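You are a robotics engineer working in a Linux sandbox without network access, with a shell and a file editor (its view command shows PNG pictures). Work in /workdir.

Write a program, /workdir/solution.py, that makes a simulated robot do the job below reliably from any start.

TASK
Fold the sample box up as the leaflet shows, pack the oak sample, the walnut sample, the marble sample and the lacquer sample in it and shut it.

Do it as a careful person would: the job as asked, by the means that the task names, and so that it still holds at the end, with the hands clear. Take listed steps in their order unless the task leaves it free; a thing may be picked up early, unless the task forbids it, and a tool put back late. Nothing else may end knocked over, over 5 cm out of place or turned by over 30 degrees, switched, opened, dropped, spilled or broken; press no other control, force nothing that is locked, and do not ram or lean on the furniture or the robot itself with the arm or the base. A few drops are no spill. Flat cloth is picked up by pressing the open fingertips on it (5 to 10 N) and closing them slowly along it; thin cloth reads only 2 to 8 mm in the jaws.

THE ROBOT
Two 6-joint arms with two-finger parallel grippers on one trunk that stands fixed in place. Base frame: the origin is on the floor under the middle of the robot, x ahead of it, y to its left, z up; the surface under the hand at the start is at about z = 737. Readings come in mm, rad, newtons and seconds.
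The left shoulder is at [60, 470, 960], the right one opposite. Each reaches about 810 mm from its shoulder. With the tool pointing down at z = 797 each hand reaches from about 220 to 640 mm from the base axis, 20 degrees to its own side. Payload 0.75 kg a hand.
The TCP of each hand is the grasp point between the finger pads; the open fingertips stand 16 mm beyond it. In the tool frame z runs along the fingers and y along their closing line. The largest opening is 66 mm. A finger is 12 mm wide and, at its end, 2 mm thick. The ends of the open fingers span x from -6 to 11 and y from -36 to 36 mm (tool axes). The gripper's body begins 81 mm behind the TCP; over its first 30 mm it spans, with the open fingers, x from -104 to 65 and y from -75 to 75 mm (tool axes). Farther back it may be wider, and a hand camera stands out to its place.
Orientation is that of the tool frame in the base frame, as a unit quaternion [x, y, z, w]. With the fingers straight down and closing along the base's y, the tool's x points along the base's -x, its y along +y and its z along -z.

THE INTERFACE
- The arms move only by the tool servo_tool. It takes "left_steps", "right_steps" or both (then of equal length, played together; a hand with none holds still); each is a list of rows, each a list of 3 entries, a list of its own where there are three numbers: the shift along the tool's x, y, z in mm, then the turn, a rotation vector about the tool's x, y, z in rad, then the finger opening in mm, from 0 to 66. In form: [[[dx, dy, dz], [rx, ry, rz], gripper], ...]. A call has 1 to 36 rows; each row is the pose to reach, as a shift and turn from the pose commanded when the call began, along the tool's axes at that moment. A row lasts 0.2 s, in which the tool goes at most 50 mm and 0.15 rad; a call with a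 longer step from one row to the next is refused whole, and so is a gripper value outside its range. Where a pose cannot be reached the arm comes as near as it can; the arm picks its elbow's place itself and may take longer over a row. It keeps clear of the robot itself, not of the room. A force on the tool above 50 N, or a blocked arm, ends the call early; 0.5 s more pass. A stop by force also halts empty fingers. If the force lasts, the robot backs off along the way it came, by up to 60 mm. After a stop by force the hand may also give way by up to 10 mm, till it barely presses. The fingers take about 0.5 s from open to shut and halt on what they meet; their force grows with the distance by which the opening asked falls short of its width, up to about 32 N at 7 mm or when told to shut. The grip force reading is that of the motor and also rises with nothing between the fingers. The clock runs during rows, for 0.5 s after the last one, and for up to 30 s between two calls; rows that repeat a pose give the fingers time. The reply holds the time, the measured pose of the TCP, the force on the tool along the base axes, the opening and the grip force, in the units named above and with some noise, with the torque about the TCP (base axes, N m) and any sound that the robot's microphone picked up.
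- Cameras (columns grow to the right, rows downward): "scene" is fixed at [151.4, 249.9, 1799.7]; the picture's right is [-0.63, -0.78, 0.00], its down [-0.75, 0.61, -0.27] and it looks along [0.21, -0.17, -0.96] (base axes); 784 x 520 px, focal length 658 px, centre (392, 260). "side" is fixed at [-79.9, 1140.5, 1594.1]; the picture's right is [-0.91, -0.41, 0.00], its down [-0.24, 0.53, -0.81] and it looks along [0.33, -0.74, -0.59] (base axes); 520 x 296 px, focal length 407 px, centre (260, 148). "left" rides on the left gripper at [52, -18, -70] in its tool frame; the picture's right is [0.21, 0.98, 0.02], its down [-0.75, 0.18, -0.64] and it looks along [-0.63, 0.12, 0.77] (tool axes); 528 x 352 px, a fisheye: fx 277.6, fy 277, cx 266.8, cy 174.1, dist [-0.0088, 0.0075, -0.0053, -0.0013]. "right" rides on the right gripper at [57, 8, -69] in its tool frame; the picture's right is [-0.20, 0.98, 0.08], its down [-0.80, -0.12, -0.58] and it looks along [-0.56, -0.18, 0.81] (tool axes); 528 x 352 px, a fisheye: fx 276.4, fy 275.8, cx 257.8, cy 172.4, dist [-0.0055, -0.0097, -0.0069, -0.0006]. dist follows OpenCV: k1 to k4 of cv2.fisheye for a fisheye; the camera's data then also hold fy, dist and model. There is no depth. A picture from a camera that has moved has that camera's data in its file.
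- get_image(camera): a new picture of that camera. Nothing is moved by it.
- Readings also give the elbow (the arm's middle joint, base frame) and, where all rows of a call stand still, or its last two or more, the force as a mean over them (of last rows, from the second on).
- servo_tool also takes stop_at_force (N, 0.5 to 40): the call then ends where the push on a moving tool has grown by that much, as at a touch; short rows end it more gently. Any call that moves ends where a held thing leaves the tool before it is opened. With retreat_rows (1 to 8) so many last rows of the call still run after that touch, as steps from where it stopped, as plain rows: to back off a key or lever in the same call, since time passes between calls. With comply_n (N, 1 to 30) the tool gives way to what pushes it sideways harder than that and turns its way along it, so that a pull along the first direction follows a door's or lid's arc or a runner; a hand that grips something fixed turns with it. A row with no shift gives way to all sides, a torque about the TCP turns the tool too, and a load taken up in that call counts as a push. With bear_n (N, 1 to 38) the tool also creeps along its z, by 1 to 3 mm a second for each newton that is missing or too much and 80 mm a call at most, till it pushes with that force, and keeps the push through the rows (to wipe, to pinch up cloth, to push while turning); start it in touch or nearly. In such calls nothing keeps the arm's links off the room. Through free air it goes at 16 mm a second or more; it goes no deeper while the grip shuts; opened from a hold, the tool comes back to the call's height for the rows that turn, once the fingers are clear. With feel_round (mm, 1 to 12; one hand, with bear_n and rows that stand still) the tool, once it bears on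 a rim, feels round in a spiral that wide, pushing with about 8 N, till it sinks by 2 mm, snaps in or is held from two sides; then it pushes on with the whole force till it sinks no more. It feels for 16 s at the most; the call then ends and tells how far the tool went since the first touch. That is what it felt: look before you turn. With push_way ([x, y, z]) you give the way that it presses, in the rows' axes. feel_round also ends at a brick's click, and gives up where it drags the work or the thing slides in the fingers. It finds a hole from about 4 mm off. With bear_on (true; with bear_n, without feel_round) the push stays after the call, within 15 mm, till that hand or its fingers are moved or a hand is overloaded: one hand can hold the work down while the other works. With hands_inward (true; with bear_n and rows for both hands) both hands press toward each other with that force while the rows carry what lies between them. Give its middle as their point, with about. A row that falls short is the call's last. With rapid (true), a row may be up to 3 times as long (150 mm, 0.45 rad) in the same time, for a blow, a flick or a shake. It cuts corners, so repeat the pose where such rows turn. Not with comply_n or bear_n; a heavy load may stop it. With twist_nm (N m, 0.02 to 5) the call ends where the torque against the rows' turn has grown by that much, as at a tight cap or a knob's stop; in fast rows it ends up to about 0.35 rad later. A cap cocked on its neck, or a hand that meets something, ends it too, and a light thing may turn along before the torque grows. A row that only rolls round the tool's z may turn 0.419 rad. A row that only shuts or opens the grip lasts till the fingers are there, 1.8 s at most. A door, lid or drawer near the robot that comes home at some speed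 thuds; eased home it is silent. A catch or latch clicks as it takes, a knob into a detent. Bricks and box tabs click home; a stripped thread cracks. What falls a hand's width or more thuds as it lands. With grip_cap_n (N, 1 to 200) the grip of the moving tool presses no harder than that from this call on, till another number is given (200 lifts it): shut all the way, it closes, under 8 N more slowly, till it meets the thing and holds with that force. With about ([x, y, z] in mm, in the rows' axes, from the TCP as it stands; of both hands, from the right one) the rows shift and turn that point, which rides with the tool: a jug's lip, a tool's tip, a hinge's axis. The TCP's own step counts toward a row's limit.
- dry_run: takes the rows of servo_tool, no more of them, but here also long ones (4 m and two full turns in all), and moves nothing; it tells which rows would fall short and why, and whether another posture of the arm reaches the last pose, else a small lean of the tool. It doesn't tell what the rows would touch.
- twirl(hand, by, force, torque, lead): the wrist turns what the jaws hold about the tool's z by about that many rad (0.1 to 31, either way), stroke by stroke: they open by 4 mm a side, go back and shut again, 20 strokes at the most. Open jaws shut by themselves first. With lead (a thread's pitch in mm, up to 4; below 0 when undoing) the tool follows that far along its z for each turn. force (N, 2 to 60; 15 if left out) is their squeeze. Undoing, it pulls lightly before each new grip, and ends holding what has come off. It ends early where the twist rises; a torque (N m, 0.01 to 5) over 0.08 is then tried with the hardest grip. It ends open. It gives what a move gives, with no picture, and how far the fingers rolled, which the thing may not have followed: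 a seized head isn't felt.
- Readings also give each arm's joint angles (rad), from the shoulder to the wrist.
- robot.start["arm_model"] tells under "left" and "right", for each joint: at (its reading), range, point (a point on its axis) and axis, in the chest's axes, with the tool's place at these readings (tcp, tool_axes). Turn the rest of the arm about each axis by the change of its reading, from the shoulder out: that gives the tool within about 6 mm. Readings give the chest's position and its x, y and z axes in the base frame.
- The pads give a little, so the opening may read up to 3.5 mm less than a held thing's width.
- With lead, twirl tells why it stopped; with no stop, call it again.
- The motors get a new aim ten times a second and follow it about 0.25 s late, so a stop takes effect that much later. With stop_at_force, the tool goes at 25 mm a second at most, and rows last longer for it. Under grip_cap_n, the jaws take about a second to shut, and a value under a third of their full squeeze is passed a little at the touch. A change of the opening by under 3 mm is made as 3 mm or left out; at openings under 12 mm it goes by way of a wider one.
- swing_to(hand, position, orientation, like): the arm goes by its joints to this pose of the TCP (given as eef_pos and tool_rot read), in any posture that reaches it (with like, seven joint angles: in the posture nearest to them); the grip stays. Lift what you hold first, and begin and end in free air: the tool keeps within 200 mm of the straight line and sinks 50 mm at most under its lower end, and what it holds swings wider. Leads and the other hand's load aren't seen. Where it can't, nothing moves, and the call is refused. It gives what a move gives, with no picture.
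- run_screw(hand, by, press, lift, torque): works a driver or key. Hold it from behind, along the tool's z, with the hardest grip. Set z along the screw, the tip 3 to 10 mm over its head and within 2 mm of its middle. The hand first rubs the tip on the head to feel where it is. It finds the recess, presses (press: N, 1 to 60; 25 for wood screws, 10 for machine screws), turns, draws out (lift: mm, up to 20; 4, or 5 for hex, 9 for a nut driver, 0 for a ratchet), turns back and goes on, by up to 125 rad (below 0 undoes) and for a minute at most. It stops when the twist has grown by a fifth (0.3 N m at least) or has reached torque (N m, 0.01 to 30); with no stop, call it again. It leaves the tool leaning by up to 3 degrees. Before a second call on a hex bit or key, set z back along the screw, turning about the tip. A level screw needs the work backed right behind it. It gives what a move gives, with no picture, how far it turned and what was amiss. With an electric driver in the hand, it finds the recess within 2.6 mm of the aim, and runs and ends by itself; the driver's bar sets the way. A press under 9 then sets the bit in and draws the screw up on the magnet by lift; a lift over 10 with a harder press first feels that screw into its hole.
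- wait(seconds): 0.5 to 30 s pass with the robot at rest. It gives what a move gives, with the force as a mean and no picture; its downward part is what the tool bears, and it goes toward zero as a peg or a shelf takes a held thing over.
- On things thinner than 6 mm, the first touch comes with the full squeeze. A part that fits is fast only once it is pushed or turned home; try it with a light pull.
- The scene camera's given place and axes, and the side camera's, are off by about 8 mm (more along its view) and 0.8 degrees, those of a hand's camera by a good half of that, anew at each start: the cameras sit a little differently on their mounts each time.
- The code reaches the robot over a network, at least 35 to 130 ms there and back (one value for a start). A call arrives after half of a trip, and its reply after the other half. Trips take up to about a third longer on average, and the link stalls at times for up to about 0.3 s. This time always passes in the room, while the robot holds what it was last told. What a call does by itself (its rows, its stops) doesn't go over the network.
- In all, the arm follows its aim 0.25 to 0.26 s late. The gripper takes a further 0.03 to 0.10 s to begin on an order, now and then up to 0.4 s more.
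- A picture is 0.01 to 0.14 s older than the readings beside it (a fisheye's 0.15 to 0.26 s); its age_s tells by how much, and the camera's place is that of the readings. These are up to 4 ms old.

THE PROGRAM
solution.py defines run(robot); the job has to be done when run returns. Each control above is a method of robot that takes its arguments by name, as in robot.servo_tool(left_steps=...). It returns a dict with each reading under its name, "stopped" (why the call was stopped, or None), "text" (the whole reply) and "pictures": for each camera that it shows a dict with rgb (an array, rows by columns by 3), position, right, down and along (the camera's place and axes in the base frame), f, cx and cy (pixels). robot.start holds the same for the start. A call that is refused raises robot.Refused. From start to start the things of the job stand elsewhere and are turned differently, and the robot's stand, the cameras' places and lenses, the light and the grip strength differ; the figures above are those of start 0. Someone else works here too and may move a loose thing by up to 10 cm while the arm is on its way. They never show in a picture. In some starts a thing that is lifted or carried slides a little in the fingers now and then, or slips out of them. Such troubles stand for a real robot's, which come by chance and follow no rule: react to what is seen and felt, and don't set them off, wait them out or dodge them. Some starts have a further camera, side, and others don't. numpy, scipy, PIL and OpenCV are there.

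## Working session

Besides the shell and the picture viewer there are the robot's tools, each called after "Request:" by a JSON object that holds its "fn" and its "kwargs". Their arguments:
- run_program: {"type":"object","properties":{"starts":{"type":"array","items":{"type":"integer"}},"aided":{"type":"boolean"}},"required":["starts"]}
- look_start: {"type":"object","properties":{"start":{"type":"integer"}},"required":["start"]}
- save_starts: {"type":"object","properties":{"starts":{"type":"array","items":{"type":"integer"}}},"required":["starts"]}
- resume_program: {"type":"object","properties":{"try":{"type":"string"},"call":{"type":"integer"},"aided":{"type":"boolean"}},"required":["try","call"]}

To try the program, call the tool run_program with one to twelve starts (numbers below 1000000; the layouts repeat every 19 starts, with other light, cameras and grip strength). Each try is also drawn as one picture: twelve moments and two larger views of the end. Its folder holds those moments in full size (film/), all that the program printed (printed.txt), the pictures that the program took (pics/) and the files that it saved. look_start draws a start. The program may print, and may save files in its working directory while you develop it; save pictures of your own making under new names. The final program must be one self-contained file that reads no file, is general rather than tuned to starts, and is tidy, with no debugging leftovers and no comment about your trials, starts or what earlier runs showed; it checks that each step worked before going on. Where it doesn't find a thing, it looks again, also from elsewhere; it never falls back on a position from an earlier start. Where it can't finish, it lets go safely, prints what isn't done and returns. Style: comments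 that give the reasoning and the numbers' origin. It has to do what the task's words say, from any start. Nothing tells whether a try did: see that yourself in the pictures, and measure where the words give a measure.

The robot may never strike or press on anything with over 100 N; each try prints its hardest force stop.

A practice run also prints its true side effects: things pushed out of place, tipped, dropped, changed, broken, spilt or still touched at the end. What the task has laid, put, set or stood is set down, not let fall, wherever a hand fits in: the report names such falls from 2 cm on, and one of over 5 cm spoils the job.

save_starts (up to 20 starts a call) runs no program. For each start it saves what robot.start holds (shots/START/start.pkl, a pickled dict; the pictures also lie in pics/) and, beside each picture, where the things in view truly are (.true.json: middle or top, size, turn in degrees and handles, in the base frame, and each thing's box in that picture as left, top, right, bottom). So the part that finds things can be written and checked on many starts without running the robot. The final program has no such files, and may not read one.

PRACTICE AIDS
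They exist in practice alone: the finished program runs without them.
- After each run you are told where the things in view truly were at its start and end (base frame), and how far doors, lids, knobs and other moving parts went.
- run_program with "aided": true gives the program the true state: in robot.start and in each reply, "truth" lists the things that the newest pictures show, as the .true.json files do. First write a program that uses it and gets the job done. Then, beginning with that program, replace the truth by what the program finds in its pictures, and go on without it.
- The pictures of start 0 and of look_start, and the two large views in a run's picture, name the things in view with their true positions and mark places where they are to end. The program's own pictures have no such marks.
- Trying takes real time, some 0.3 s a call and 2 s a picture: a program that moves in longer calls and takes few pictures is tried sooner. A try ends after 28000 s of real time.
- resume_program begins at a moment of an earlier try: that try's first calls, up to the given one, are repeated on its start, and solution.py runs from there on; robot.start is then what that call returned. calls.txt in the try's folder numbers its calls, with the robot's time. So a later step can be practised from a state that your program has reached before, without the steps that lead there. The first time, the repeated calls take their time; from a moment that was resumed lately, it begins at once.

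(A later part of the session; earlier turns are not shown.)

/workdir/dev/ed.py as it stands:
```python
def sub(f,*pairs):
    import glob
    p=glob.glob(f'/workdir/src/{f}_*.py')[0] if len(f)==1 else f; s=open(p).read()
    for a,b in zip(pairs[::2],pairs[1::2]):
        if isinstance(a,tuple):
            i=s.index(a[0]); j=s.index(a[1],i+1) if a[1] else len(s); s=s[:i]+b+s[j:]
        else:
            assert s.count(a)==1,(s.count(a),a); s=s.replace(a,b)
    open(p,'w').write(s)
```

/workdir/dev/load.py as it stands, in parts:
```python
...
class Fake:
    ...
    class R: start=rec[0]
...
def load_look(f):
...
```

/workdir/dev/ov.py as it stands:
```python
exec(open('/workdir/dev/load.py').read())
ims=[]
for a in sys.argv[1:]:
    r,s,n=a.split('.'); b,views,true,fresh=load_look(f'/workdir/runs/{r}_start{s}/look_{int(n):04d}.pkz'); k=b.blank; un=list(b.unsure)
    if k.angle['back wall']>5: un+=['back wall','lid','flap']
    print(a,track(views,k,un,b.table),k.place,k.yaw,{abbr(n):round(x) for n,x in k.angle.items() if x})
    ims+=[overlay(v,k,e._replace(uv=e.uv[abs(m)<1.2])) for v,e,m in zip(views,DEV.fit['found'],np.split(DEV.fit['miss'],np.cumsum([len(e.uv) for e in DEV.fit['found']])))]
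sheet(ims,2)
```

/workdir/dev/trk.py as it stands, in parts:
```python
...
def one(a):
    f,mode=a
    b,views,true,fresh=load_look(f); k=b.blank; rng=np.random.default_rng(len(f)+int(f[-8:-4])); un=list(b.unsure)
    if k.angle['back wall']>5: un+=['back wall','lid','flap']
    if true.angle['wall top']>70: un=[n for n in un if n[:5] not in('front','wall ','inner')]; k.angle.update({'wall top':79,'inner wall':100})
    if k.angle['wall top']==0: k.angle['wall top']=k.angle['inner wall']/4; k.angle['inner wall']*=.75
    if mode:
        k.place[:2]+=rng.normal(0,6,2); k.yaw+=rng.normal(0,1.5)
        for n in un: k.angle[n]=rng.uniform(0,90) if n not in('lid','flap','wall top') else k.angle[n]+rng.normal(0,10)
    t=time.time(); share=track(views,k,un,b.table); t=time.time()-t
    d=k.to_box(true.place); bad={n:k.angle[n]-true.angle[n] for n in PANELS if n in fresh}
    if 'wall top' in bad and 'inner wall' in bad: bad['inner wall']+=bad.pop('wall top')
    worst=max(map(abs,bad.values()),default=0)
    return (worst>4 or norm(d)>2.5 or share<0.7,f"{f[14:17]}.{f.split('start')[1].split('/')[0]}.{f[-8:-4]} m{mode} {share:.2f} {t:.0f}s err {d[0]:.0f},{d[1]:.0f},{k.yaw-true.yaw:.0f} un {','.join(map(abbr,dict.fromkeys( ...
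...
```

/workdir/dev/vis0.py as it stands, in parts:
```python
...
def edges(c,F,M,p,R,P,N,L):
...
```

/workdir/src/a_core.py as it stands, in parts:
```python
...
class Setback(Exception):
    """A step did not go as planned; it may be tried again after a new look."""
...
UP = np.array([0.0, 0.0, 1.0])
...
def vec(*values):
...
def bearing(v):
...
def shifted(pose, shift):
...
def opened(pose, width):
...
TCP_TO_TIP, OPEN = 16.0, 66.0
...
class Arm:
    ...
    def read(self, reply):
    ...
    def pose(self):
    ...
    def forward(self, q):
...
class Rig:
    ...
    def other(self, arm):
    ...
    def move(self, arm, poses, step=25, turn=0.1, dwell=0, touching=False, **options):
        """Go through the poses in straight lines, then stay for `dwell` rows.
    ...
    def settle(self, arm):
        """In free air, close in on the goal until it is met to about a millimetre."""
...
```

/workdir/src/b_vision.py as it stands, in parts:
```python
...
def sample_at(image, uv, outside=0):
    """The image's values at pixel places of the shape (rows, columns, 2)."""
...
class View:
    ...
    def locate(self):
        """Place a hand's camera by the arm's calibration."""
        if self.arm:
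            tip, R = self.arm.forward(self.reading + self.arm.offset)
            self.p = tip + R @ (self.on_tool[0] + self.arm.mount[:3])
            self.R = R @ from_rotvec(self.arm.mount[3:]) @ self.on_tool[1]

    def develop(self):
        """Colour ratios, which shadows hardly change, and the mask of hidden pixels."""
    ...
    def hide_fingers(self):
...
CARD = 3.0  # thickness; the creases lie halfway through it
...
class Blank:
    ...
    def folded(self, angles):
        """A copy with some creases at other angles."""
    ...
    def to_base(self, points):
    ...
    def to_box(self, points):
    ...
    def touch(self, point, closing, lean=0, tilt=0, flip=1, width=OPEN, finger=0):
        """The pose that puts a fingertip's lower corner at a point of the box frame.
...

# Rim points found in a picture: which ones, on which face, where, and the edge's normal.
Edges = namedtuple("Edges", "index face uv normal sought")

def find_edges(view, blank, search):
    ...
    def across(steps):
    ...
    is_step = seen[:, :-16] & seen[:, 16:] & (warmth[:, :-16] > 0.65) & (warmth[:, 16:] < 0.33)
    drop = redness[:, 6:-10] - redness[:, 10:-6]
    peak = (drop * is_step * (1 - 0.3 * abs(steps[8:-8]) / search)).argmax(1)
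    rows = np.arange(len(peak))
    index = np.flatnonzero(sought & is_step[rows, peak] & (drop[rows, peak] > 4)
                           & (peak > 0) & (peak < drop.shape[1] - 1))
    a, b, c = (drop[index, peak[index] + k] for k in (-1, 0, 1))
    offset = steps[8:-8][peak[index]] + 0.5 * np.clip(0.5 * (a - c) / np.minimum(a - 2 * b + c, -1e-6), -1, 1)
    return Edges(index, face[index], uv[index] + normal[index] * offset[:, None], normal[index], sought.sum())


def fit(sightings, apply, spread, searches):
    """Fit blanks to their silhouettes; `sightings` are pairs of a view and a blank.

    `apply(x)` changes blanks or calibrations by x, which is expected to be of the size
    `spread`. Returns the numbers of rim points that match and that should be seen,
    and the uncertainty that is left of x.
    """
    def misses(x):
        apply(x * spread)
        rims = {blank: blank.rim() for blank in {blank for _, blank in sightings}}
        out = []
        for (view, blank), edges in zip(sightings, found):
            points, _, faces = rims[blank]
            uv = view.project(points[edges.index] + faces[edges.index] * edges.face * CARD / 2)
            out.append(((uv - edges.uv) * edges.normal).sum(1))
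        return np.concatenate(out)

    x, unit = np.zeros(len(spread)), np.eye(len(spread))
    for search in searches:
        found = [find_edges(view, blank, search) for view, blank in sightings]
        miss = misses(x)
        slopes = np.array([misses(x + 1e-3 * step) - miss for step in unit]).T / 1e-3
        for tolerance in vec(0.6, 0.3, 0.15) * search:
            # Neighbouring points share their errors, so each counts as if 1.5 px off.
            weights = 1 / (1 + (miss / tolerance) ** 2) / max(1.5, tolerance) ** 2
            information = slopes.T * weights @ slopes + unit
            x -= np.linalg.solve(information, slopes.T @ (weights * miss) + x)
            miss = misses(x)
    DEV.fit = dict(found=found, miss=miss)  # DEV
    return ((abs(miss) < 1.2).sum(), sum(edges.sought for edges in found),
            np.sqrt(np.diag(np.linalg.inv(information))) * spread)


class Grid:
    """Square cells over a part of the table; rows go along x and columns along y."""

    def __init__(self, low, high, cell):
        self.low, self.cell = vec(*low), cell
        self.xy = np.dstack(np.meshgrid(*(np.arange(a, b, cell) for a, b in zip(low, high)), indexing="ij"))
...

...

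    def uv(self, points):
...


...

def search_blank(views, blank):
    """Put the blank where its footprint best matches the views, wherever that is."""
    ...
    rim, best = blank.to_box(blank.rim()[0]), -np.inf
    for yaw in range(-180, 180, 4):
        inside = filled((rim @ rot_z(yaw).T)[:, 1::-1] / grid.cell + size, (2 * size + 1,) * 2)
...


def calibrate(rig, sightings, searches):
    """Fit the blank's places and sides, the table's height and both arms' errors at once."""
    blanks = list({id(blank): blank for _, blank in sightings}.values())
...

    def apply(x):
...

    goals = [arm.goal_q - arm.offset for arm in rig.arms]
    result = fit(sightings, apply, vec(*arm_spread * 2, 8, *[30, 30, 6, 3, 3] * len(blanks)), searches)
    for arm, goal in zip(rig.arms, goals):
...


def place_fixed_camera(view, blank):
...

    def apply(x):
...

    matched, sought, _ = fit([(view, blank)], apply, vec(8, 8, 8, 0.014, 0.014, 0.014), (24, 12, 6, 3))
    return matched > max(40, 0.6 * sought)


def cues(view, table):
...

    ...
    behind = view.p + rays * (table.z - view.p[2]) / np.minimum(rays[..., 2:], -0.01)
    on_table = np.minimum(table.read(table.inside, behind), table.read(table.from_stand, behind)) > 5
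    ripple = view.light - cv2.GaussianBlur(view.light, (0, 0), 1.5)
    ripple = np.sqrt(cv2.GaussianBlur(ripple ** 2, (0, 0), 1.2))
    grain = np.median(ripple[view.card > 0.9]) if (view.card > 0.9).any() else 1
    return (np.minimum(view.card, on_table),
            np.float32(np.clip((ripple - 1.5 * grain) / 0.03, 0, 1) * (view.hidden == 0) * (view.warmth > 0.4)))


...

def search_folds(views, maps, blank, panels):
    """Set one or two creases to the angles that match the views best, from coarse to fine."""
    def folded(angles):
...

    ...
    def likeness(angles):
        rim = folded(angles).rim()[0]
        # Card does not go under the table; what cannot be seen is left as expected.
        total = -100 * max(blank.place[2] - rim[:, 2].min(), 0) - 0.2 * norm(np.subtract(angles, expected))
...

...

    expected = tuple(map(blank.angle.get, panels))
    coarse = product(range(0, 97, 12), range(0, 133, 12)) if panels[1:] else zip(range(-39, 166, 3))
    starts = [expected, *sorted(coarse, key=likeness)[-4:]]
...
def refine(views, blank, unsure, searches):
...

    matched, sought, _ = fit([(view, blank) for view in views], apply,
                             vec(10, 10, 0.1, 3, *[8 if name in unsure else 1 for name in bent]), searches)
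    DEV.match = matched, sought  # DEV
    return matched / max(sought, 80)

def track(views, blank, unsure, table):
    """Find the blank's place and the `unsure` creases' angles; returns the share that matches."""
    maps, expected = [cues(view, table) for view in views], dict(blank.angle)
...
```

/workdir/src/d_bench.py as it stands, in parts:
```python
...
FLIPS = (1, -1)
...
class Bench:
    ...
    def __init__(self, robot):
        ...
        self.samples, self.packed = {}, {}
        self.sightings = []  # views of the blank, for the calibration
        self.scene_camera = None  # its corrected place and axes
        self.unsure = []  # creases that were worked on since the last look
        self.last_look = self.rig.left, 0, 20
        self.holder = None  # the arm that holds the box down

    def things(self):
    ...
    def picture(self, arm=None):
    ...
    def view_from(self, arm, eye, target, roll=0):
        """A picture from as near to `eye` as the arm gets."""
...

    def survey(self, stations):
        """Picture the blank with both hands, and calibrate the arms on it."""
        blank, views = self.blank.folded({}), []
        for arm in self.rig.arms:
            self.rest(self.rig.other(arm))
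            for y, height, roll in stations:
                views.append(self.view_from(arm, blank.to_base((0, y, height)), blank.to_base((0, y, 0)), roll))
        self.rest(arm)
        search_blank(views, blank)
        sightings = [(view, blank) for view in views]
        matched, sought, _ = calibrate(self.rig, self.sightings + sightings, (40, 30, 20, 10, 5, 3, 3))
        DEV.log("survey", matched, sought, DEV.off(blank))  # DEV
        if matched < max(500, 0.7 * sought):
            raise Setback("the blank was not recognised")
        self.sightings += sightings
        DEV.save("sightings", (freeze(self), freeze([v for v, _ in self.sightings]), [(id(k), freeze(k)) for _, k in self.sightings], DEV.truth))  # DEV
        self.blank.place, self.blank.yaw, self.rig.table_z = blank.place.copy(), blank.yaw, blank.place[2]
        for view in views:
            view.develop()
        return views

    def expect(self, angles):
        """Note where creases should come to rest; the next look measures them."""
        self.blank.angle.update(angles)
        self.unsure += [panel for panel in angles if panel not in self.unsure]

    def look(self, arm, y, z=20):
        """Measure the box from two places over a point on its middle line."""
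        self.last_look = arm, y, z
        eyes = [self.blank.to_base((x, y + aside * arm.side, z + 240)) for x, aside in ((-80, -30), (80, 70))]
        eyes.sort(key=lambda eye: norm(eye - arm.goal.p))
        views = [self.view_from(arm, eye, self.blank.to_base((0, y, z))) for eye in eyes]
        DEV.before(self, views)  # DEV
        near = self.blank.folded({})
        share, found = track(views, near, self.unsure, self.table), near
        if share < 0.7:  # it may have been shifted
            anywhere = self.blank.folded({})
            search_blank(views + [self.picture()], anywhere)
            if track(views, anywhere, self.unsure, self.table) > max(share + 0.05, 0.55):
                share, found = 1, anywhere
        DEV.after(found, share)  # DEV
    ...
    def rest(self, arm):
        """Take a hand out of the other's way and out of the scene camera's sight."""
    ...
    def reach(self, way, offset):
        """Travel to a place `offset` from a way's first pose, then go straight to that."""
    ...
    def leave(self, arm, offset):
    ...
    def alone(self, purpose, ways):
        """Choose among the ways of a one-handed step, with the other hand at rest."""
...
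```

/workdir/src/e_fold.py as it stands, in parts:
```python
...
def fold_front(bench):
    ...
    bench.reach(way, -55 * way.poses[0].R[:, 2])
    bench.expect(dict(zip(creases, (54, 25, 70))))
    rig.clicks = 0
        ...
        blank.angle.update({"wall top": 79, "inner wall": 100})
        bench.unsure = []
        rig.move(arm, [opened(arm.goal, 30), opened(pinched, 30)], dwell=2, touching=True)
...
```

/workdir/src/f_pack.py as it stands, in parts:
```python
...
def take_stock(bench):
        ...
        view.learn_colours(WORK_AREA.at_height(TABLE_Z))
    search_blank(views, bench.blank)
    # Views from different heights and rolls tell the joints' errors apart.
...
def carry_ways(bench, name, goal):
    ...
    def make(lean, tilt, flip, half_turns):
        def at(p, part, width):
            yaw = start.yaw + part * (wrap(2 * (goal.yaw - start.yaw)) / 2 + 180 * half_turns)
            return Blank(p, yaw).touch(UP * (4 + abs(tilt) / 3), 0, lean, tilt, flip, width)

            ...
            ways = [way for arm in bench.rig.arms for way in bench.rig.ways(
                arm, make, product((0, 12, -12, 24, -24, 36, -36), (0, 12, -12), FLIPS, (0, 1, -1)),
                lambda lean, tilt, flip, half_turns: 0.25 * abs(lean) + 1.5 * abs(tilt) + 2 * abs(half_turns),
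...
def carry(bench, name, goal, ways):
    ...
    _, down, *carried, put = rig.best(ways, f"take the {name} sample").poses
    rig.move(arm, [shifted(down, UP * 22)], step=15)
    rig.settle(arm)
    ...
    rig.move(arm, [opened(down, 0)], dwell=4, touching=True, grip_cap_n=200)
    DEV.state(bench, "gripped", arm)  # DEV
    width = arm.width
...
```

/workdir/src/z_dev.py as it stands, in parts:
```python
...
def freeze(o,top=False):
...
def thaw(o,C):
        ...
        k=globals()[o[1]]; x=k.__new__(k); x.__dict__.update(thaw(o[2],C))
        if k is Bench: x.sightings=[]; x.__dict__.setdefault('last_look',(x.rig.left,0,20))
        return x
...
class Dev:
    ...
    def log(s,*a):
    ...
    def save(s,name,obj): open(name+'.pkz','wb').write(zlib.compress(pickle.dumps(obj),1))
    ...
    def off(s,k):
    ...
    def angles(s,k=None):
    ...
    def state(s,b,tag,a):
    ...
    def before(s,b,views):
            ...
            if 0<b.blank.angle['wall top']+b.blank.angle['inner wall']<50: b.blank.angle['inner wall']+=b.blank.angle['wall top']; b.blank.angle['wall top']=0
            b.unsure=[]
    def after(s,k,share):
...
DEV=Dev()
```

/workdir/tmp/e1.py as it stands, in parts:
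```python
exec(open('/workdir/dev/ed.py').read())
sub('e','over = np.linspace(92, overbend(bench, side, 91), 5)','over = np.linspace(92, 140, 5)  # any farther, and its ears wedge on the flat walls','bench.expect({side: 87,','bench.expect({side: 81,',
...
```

View /workdir/tmp/s.png

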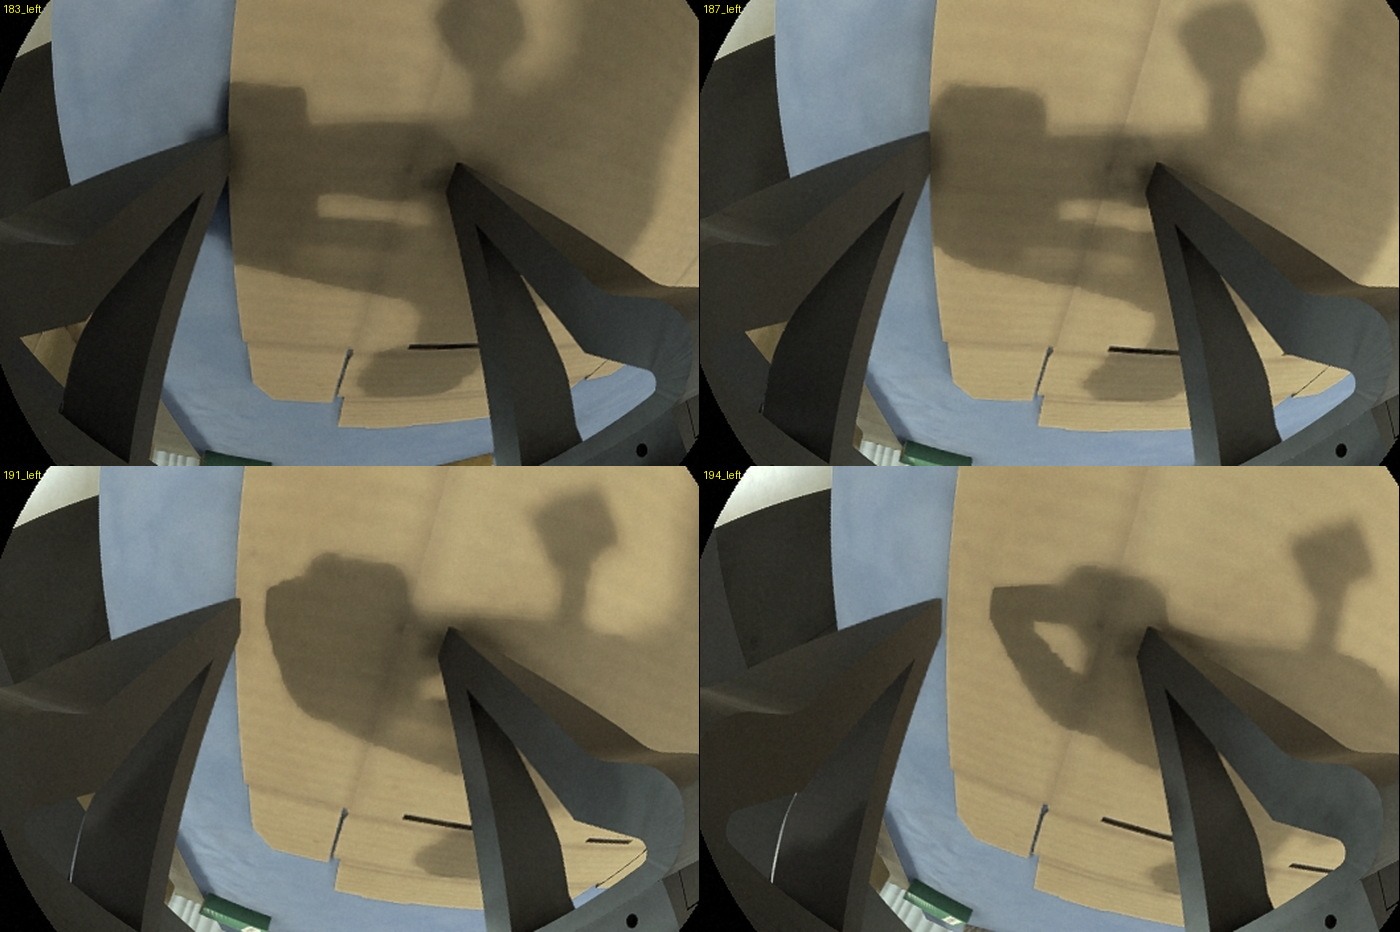

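```bash
cd /workdir && python3 - <<'EOF'
exec(open('/workdir/dev/ed.py').read())
sub('dev/ov.py',"load_look(f'/workdir/runs/{r}_start{s}/look_{int(n):04d}.pkz')","load_look([f for f in sorted(glob.glob(f'/workdir/runs/{r}_start{s}/look_*.pkz')) if int(f[-8:-4])<=int(n)][-1])")
EOF
python3 dev/ov.py 081.2.289 081.0.272 081.1.158
```

```text
081.2.289 0.8292682926829268 [416.73  68.77 733.37] 3.3580436187501506 {'RS': 82, 'LS': 79, 'RFE': -2, 'RBE': 102, 'LBE': 0}
081.0.272 0.5766423357664233 [406.04  68.61 738.56] -0.10422457409741824 {'LS': 26}
081.1.158 0.5781990521327014 [408.32  75.45 734.06] -1.7459772853238815 {'LS': 6}
```

View /workdir/tmp/s.png

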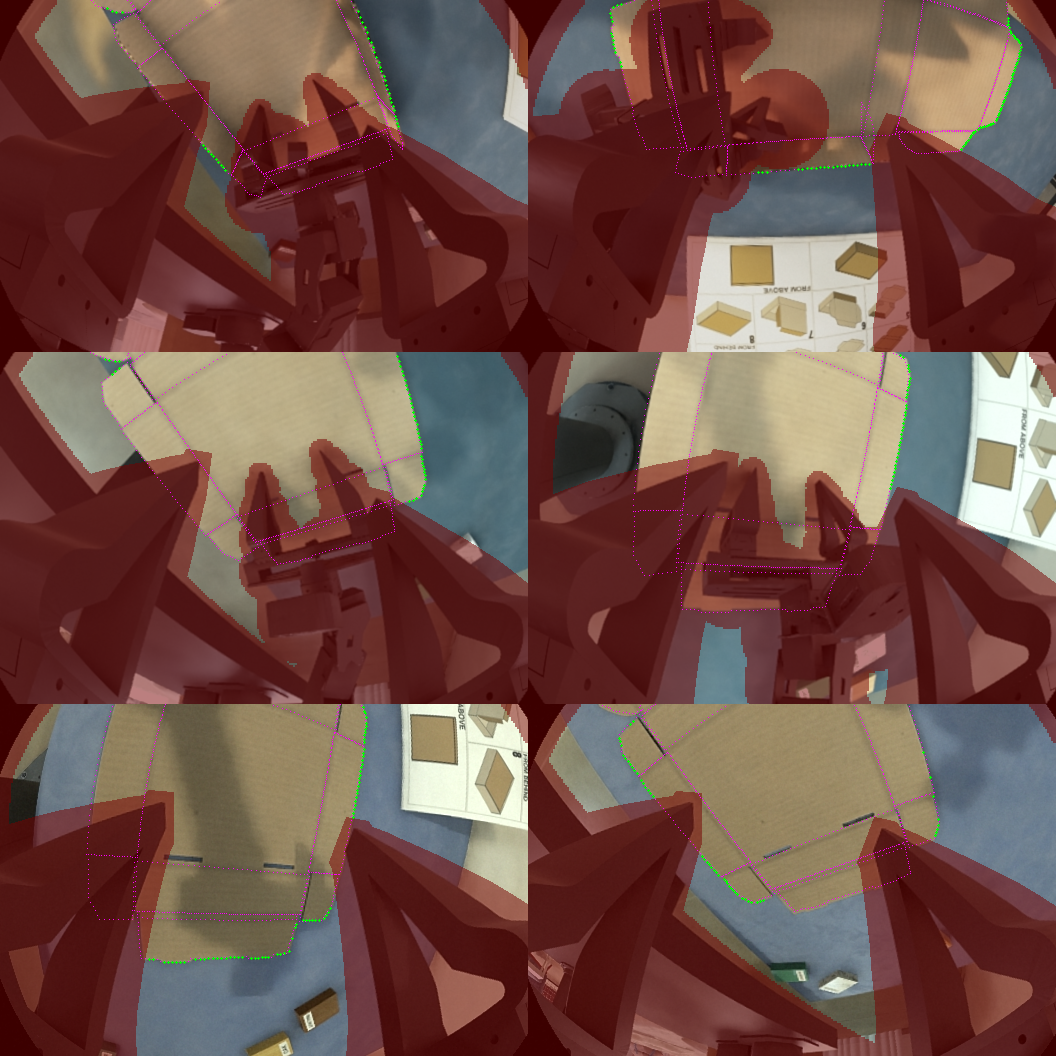

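```bash
cd /workdir && cat src/c_table.py; cat dev/kin2.sh; sed -n 1,60p dev/kin2.py 2>/dev/null | cut -c1-260
```

```text
# ---------------------------------------------------------------- table and samples

def merged(views, grid, heights):
    """Map of 1 where things lie at all of the heights, -1 for bare table, 0 for unseen."""
    total = weights = 1e-9
    for view in views:
        places = [view.project(grid.at_height(z)) for z in heights]
        seen = np.all([sample_at(view.hidden, uv, 1) == 0 for uv in places], axis=0)
        # A near camera shows more detail.
        weight = seen * (view.focal[0] / norm(grid.at_height(heights[0]) - view.p)) ** 4
        total = total + weight * np.min([sample_at(view.thing, uv) for uv in places], axis=0)
        weights = weights + weight
    return np.float32(total / weights * (weights > 1e-6))


def largest_part(mask):
    labels, count = ndimage.label(mask)
    return labels == 1 + np.argmax(np.bincount(labels.ravel(), minlength=2)[1:]) if count else mask


class Table:
    """Where the table's top is, and what stands on it besides the blank and the samples."""

    def __init__(self, views, blank):
        grid = WORK_AREA
        self.z = blank.place[2]
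        things = merged(views, grid, [self.z])
        covered = ndimage.binary_dilation(filled(grid.uv(blank.rim()[0]), grid.shape))
        bare = ndimage.binary_opening(things < -0.3, iterations=2)
        bare &= largest_part(bare | ndimage.binary_dilation(covered, iterations=2))
        top = np.zeros(grid.shape, np.uint8)
        cv2.fillConvexPoly(top, cv2.convexHull(np.argwhere(bare | covered)[:, ::-1].astype(np.int32)), 1)
        # Distance from the table's edge, negative beyond it.
        self.inside = grid.cell * (ndimage.distance_transform_edt(top)
                                   - ndimage.distance_transform_edt(1 - top))
        # Whatever is wider than two samples is the leaflet's stand.
        stand = ndimage.binary_closing(things > 0.3, iterations=1) & (top > 0) & ~covered
        stand &= ndimage.binary_dilation(ndimage.binary_erosion(stand, iterations=10),
                                         np.ones((3, 3)), iterations=14)
        stand = ndimage.binary_fill_holes(stand)
        stand[-1, -1] = True  # so that distances exist even without a stand
        self.from_stand = grid.cell * ndimage.distance_transform_edt(~stand)
        # It rises by 265 mm over 193 mm, away from the blank.
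        back = grid.cell * ndimage.distance_transform_edt(~covered)
        heights = np.minimum(1.4 * (back - back[stand].min()), 265)
        self.obstacles = vec(*[(*grid.xy[i, j], self.z + z, 12)
                               for i, j in np.argwhere(stand) if i % 4 == j % 4 == 0 and back[i, j] < 300
                               for z in np.arange(heights[i, j] - 12, -13, -60)]).reshape(-1, 4)

    def bare(self, blank):
        """Points of the top that neither the blank nor the stand cover."""
        covered = filled(WORK_AREA.uv(blank.rim()[0]), WORK_AREA.shape)
        return WORK_AREA.at_height(self.z)[(self.inside > 5) & (self.from_stand > 10) & (covered == 0)][None]

    @staticmethod
    def read(distances, points):
        cells = np.round(WORK_AREA.uv(points)[..., ::-1]).astype(int)
        cells = np.clip(cells, 0, np.subtract(WORK_AREA.shape, 1))
        return distances[cells[..., 0], cells[..., 1]]


# `yaw` is the bearing of a sample's short sides, along which the jaws close on it.
Sample = namedtuple("Sample", "p yaw size colour score")
SAMPLE_SIZE = vec(47, 60, 18)
SAMPLE_AREA = Grid((150, -540), (780, 700), 3)
# Red and blue against green, and lightness against the table, as logarithms; these
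# are means over pictures in various light. The order is the one of the task.
SAMPLE_COLOURS = {"oak": vec(0.13, -0.32, 0.3), "walnut": vec(0.25, -0.26, -0.3),
                  "marble": vec(0, -0.03, 0.52), "lacquer": vec(-0.27, -0.16, 0.03)}


def sample_points(sample, offsets):
    """Points given along a sample's short side, its long side and up from its foot."""
    return sample.p + np.asarray(offsets, float) @ rot_z(sample.yaw).T


def sample_balls(samples):
    middles = [sample_points(sample, list(product((-13, 13), (-20, 0, 20), [5]))) for sample in samples]
    return np.vstack([NO_BALLS] + [np.column_stack([points, np.full(6, 16)]) for points in middles])


def spot_blocks(views, things, grid, z):
    """Blocks of a sample's size in a map of things, the best matches first."""
    offsets = Grid((-48, -48), (49, 49), grid.cell).xy
    shapes, scores = list(product((0.94, 1, 1.06, 1.12), range(0, 180, 4))), []
    for scale, yaw in shapes:
        outside = (abs(offsets @ rot_z(yaw)[:2, :2]) - SAMPLE_SIZE[:2] * scale / 2).max(axis=2)
        block, ring = np.interp(outside, [-2, 1], [1, 0]), np.interp(outside, [0, 2, 6, 8], [0, 1, 1, 0])
        scores.append(cv2.filter2D(things, -1, 0.65 * block / block.sum() - 0.35 * ring / ring.sum()))
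    score, shape, found = np.max(scores, axis=0), np.argmax(scores, axis=0), []
    while score.max() > 0.55:
        cell = np.unravel_index(score.argmax(), score.shape)
        scale, yaw = shapes[shape[cell]]
        sample = Sample(vec(*grid.xy[cell], z), yaw, SAMPLE_SIZE * scale, None, score.max())
        top = sample_points(sample, Grid((-16, -22), (17, 23), 4).at_height(SAMPLE_SIZE[2]))
        colours = np.vstack([view.seen_at(view.colour, top) for view in views])
        found.append(sample._replace(colour=np.median(colours, axis=0)))
        score[norm(grid.xy - sample.p[:2]) < 44] = 0
    return found


def spot_samples(views, table, blank, grid):
    """The samples that lie on the bare table."""
    things = merged(views, grid, [table.z + 2, table.z + SAMPLE_SIZE[2] - 2])
    elsewhere = ((table.read(table.inside, grid.xy) < -8) | (table.read(table.from_stand, grid.xy) == 0)
                 | (filled(grid.uv(blank.rim()[0]), grid.shape) > 0))
    things[elsewhere] = -0.2
    return spot_blocks(views, things, grid, table.z)


def name_samples(found, names):
    """Give each name to the block whose colour fits it, all names taken together."""
    unlike = vec(*[[norm((sample.colour - SAMPLE_COLOURS[name]) * [1, 1, 0.5]) + 0.5 * (1 - sample.score)
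                    for sample in found] for name in names]).reshape(len(names), len(found))
    return {names[i]: found[j] for i, j in zip(*linear_sum_assignment(unlike)) if unlike[i, j] < 0.45}
#!/bin/bash
# kin2.sh pattern items... (two processes)
p=$1; shift; a=("$@"); h=$(( (${#a[@]}+1)/2 ))
python3 /workdir/dev/kin.py "-g$p" "${a[@]:0:$h}" > /workdir/tmp/k1.txt 2>&1 &
python3 /workdir/dev/kin.py "-g$p" "${a[@]:$h}" > /workdir/tmp/k2.txt 2>&1; wait
cat /workdir/tmp/k1.txt /workdir/tmp/k2.txt | sed -E 's/([0-9]+)\.[0-9]*/\1/g; s/ +/ /g; s/ 7[0-9][0-9] ?\]/]/g; s/ 1 ?\] to/]>/g; s/^ #[0-9]+ //; s/pushed //' | cut -c1-150 | awk '/^##/{print ""; printf "%s\n", $0; next} {printf "%s | ", $0}'; echo
```

```bash
cd /workdir && cat dev/kin.py | cut -c1-250 && python3 - <<'EOF'
exec(open('/workdir/dev/ed.py').read())
sub('b',
"        if self.arm:\n            self.hide_fingers()\n","        self.over_table = np.ones_like(self.hidden)  # till the table has been found\n        if self.arm:\n            self.hide_fingers()\n",
"    return Edges(index, face[index], uv[index] + normal[index] * offset[:, None], normal[index], sought.sum())",
"    due = sought & (sample_at(view.over_table, across([6]))[:, 0] > 0)\n    due[index] = True\n    return Edges(index, face[index], uv[index] + normal[index] * offset[:, None], normal[index], due.sum())",
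'''# Rim points found in a picture: which ones, on which face, where, and the edge's normal.
Edges = namedtuple("Edges", "index face uv normal sought")''','''# Rim points found in a picture: which ones, on which face, where, the edge's normal
# there, and how many points were due to be found.
Edges = namedtuple("Edges", "index face uv normal due")''',
("def fit(sightings","    def misses(x):"),'''def fit(sightings, apply, spread, searches, other_misses=list):
    """Fit blanks to their silhouettes; `sightings` are pairs of a view and a blank.

    `apply(x)` changes blanks or calibrations by x, which is expected to be of the size
    `spread`; `other_misses()` may give further things to bring within about 1 of zero.
    Returns the numbers of rim points that match and that should.
    """
''',
"        return np.concatenate(out)\n","        return np.concatenate([*out, other_misses()])\n",
"        miss = misses(x)\n        slopes","        miss, count = misses(x), sum(len(edges.index) for edges in found)\n        slopes",
"            information = slopes","            weights[count:] = 1\n            information = slopes",
("    return ((abs(miss) < 1.2)","\n\nclass Grid"),"    return (abs(miss[:count]) < 1.6).sum(), sum(edges.due for edges in found)\n",
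"def search_blank(views, blank):","def search_blank(views, blank, yaws):",
"for yaw in range(-180, 180, 4):","for yaw in yaws:",
'''def calibrate(rig, sightings, searches):
    """Fit the blank's places and sides, the table's height and both arms' errors at once."""''',
'''def calibrate(rig, sightings, touches, searches):
    """Fit the blank's places and sides, the table's height and both arms' errors at once.

    `touches` are pairs of an arm and its joints' readings with the shut fingers on the card.
    """''',
'''    goals = [arm.goal_q - arm.offset for arm in rig.arms]
    result = fit(sightings, apply, vec(*arm_spread * 2, 8, *[30, 30, 6, 3, 3] * len(blanks)), searches)''',
'''    def heights():
        tips = [arm.forward(reading + arm.offset) for arm, reading in touches]
        return [(p[2] - 6 * abs(R[2, 0]) - blanks[0].place[2] - CARD) / 0.3 for p, R in tips]

    goals = [arm.goal_q - arm.offset for arm in rig.arms]
    result = fit(sightings, apply, vec(*arm_spread * 2, 8, *[30, 30, 6, 3, 3] * len(blanks)), searches, heights)''',
"matched, sought, _ = fit([(view, blank)]","matched, due = fit([(view, blank)]","max(40, 0.6 * sought)","max(40, 0.6 * due)",
'''    on_table = np.minimum(table.read(table.inside, behind), table.read(table.from_stand, behind)) > 5
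''','''    view.over_table[:] = np.minimum(table.read(table.inside, behind), table.read(table.from_stand, behind)) > 5
''',"np.minimum(view.card, on_table)","np.minimum(view.card, view.over_table)",
"def search_folds(views, maps, blank, panels):","def search_folds(views, maps, blank, panels, limits):",
'''        rim = folded(angles).rim()[0]
        # Card''','''        if np.greater(angles, limits).any():
            return -np.inf
        rim = folded(angles).rim()[0]
        # Card''',
"zip(range(-39, 166, 3))","zip(range(-15, 133, 3))",
'''matched, sought, _ = fit([(view, blank) for view in views], apply,
                             vec(''','''matched, due = fit([(view, blank) for view in views], apply,
                       vec(''',"DEV.match = matched, sought","DEV.match = matched, due","max(sought, 80)","max(due, 80)",
'''    """Find the blank's place and the `unsure` creases' angles; returns the share that matches."""''',
'''    """Find the blank's place and the angles of creases; returns the share that matches.

    `unsure` tells for the creases that may have changed how far they can be folded at most.
    """''',
"            search_folds(views, maps, blank, panels)","            search_folds(views, maps, blank, panels, [unsure.get(name, expected[name] + 10) for name in panels])",
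)
sub('d',
"        self.sightings = []  # views of the blank, for the calibration","        self.sightings, self.touches = [], []  # of the blank, for the calibration",
"        self.unsure = []  # creases that were worked on since the last look","        self.unsure = {}  # creases worked on since the last look, with their largest angles",
('    def survey(self, stations):','    def look(self'),'''    def survey(self, stations):
        """Picture and touch the blank with both hands, and calibrate the arms on it."""
        rig, blank, views = self.rig, self.blank.folded({}), []
        for arm in rig.arms:
            self.rest(rig.other(arm))
            for y, height, roll in stations:
                views.append(self.view_from(arm, blank.to_base((0, y, height)), blank.to_base((0, y, 0)), roll))
        if not self.table:
            search_blank(views, blank, range(-180, 180, 4))
        sightings = self.sightings + [(view, blank) for view in views]
        matched, due = calibrate(rig, sightings, self.touches, (40, 30, 20, 10, 5, 3))
        DEV.log("survey", matched, due, DEV.off(blank))  # DEV
        if matched < max(500, 0.7 * due):
            raise Setback("the blank was not recognised")
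        self.sightings = sightings
        self.blank.place, self.blank.yaw, rig.table_z = blank.place.copy(), blank.yaw, blank.place[2]
        for arm in rig.arms[::-1]:
            self.touch_card(arm)
        self.rest(arm)
        matched, due = calibrate(rig, sightings, self.touches, (5, 3, 3))
        DEV.log("survey", matched, due, DEV.off(blank), [round(a.forward(r + a.offset)[0][2] - 6 * abs(a.forward(r + a.offset)[1][2, 0]) - blank.place[2] - CARD, 1) for a, r in self.touches])  # DEV
        DEV.save("sightings", (freeze(self), freeze([v for v, _ in self.sightings]), [(id(k), freeze(k)) for _, k in self.sightings], DEV.truth))  # DEV
        self.blank.place, self.blank.yaw, rig.table_z = blank.place.copy(), blank.yaw, blank.place[2]
        for view in views:
            view.develop()
        return views

    def touch_card(self, arm):
        """Pictures leave the fingertips' height some 4 mm in doubt; a touch settles that."""
        def make(y, lean, flip):
            point = vec(0, y, CARD)
            closing = bearing(self.blank.to_box(arm.shoulder) - point) - 90
            return [self.blank.touch(point + UP * z, closing, lean, 0, flip, 0) for z in (15, -2)]

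        ways = self.rig.ways(arm, make, product((-140, -110, -40, 40, 110, 200), (0, 15, 30), FLIPS),
                             lambda y, lean, flip: 0.5 * lean + 0.02 * abs(y), self.things())
        if ways:
            way = self.alone("touch the card", ways)
            self.reach(way, UP * 60)
            arm.push = -10 * UP
            self.rig.move(arm, way.poses[1:], step=4, dwell=1)
            self.touches.append((arm, arm.reading))
            DEV.state(self, "touch", arm)  # DEV
            self.leave(arm, UP * 80)

    def expect(self, angles):
        """Note where creases should come to rest; the next look measures them."""
        for panel, angle in angles.items():
            self.unsure[panel] = max(angle + 25, self.blank.angle[panel] + 10, self.unsure.get(panel, 0))
        self.blank.angle.update(angles)

''',
"            search_blank(views + [self.picture()], anywhere)","            search_blank(views + [self.picture()], anywhere, anywhere.yaw + np.arange(-60, 61, 4))",
"        self.unsure = []\n\n    def rest","        self.unsure = {}\n\n    def rest",
"        matched, due = calibrate(rig, sightings, self.touches, (5, 3, 3))\n","        calibrate(rig, sightings, self.touches, (5, 3, 3))\n",
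'DEV.log("survey", matched, due, DEV.off(blank), [','DEV.log("survey", DEV.off(blank), [',
)
sub('e',"        bench.unsure = []","        bench.unsure = {}")
sub('f',"    search_blank(views, bench.blank)","    search_blank(views, bench.blank, range(-180, 180, 4))",
"touch(UP * (4 + abs(tilt) / 3), 0, lean","touch(UP * (1 + OPEN / 2 * np.radians(abs(tilt))), 0, lean",
"(0, 12, -12), FLIPS, (0, 1, -1))","(0, 10, -10), FLIPS, (0, 1, -1))",
('''    rig.move(arm, [shifted(down, UP * 22)], step=15)''','''    DEV.state(bench, "gripped"'''),'''    rig.move(arm, [shifted(down, UP * 26)], step=15)
    rig.settle(arm)
    arm.push = -7 * UP
    rig.move(arm, [down], step=6, dwell=1)
    DEV.state(bench, "down", arm)  # DEV
    if arm.pose.p[2] > down.p[2] + 8:
        raise Setback(f"a finger came down on the {name} sample")
    arm.push = np.zeros(3)
    rig.move(arm, [opened(down, 0)], dwell=4, touching=True, grip_cap_n=200)
''')
sub('z',"x.__dict__.setdefault('last_look',(x.rig.left,0,20))","x.__dict__.setdefault('touches',[]); x.unsure=x.unsure if isinstance(x.unsure,dict) else {n:x.blank.angle[n]+25 for n in x.unsure}","            b.unsure=[]","            b.unsure={}")
sub('dev/ov.py',"un=list(b.unsure)","un=dict(b.unsure)","un+=['back wall','lid','flap']","un.update({n:un.get(n,k.angle[n]+25) for n in('back wall','lid','flap')})","np.split(DEV.fit['miss'],","np.split(DEV.fit['miss'],")
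sub('dev/trk.py',"un=list(b.unsure)","un=dict(b.unsure)","un+=['back wall','lid','flap']","un.update({n:un.get(n,k.angle[n]+25) for n in('back wall','lid','flap')})","un=[n for n in un if n[:5] not in('front','wall ','inner')]","un={n:v for n,v in un.items() if n[:5] not in('front','wall ','inner')}")
EOF
grep -n "sought" src/*.py
```

```text
"""kinematic dry run: kin.py [-v] state files or layouts"""
exec(open('/workdir/dev/load.py').read())
import io
def send(s,arm,rows,longest,options):
    arm.command=rows[-1][0]; arm.reading=arm.goal_q-arm.offset; arm.width=rows[-1][1] or 50; DEV.t+=.2*len(rows)+.7; DEV.n+=1; s.clicks=2
Rig.send=send; Rig.pin_command=lambda s,a:None; Rig.wait=lambda s,t:setattr(DEV,'t',DEV.t+t)
Bench.picture=lambda s,a=None:None; Dev.state0=Dev.state; Bench.measure=lambda s,v:None; Bench.survey=lambda s,x:None; Dev.state=Dev.sample=Dev.save=lambda *a:None
Dev.state=lambda s,b,tag,a: s.log(tag) if tag.startswith("pushed") else None
def respot(*a): return 0
def track(*a): return 1
Dev.before=Dev.after=Dev.moved=lambda *a:None
def check_packed(*a): pass
def go(b,tag):
    DEV.f=io.StringIO(); DEV.n=DEV.t=0; t0=time.time(); res='ok'
    for i,(what,place,step,*args) in list(enumerate(STEPS))[1:]:
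        DEV.step(b,i,what)
        try: place and slide_box(b,place,25); step(b,*args)
        except (Setback,GiveUp) as e: res=f'FAIL {i} {what}: {e}'; open(f'/workdir/tmp/fail_{tag[-2:]}.pkz','wb').write(zlib.compress(pickle.dumps([freeze(b)]))); break
        if what=='fold the flap': b.blank.angle['back wall']=38
    L=DEV.f.getvalue().splitlines(); print('##',tag,res,f't={DEV.t:.0f} n={DEV.n} cpu={time.time()-t0:.0f}')
    for l in L:
        if '-v' in sys.argv or re.search(PAT,l): print('  ',l)
PAT=([a[2:] for a in sys.argv if a[:2]=='-g']+['goal|tight|draw'])[0]
for a in sys.argv[1:]:
    if a[0]=='-': continue
    if a.isdigit():
        b=Bench(Fake(int(a))); b.table,b.blank,F=pickle.load(open('/workdir/tmp/tables.pkl','rb'))[int(a)]; b.samples=name_samples(F,list(SAMPLE_COLOURS)); b.rig.obstacles=b.table.obstacles; b.rig.table_z=b.table.z
        for arm in b.rig.arms: b.rest(arm)
    else: b=thaw(pickle.loads(zlib.decompress(open(a,'rb').read()))[0],{})
    go(b,a)
src/b_vision.py:281:    sought = ((sample_at(covered, across([2.5, 4, 6])).max(1) < 0.3) & outward.any(1)
src/b_vision.py:290:    index = np.flatnonzero(sought & is_step[rows, peak] & (drop[rows, peak] > 4)
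src/b_vision.py:294:    due = sought & (sample_at(view.over_table, across([6]))[:, 0] > 0)
```

```bash
cd /workdir && python3 - <<'EOF'
exec(open('/workdir/dev/ed.py').read())
sub('e',"(54, 25, 70)","(65, 25, 80)")
EOF
python3 dev/ov.py 081.2.289 081.0.272 081.1.158; python3 dev/mk.py "DEV.patience=3"
```

```text
081.2.289 0.896774193548387 [416.73  68.77 733.37] 3.3580436187501506 {'RS': 82, 'LS': 79, 'RFE': -2, 'RBE': 1, 'LBE': 0}
081.0.272 0.9876543209876543 [406.04  68.61 738.56] -0.10422457409741824 {'LS': 26}
081.1.158 0.7772511848341233 [408.32  75.45 734.06] -1.7459772853238815 {'LS': 6}
2342 lines
```

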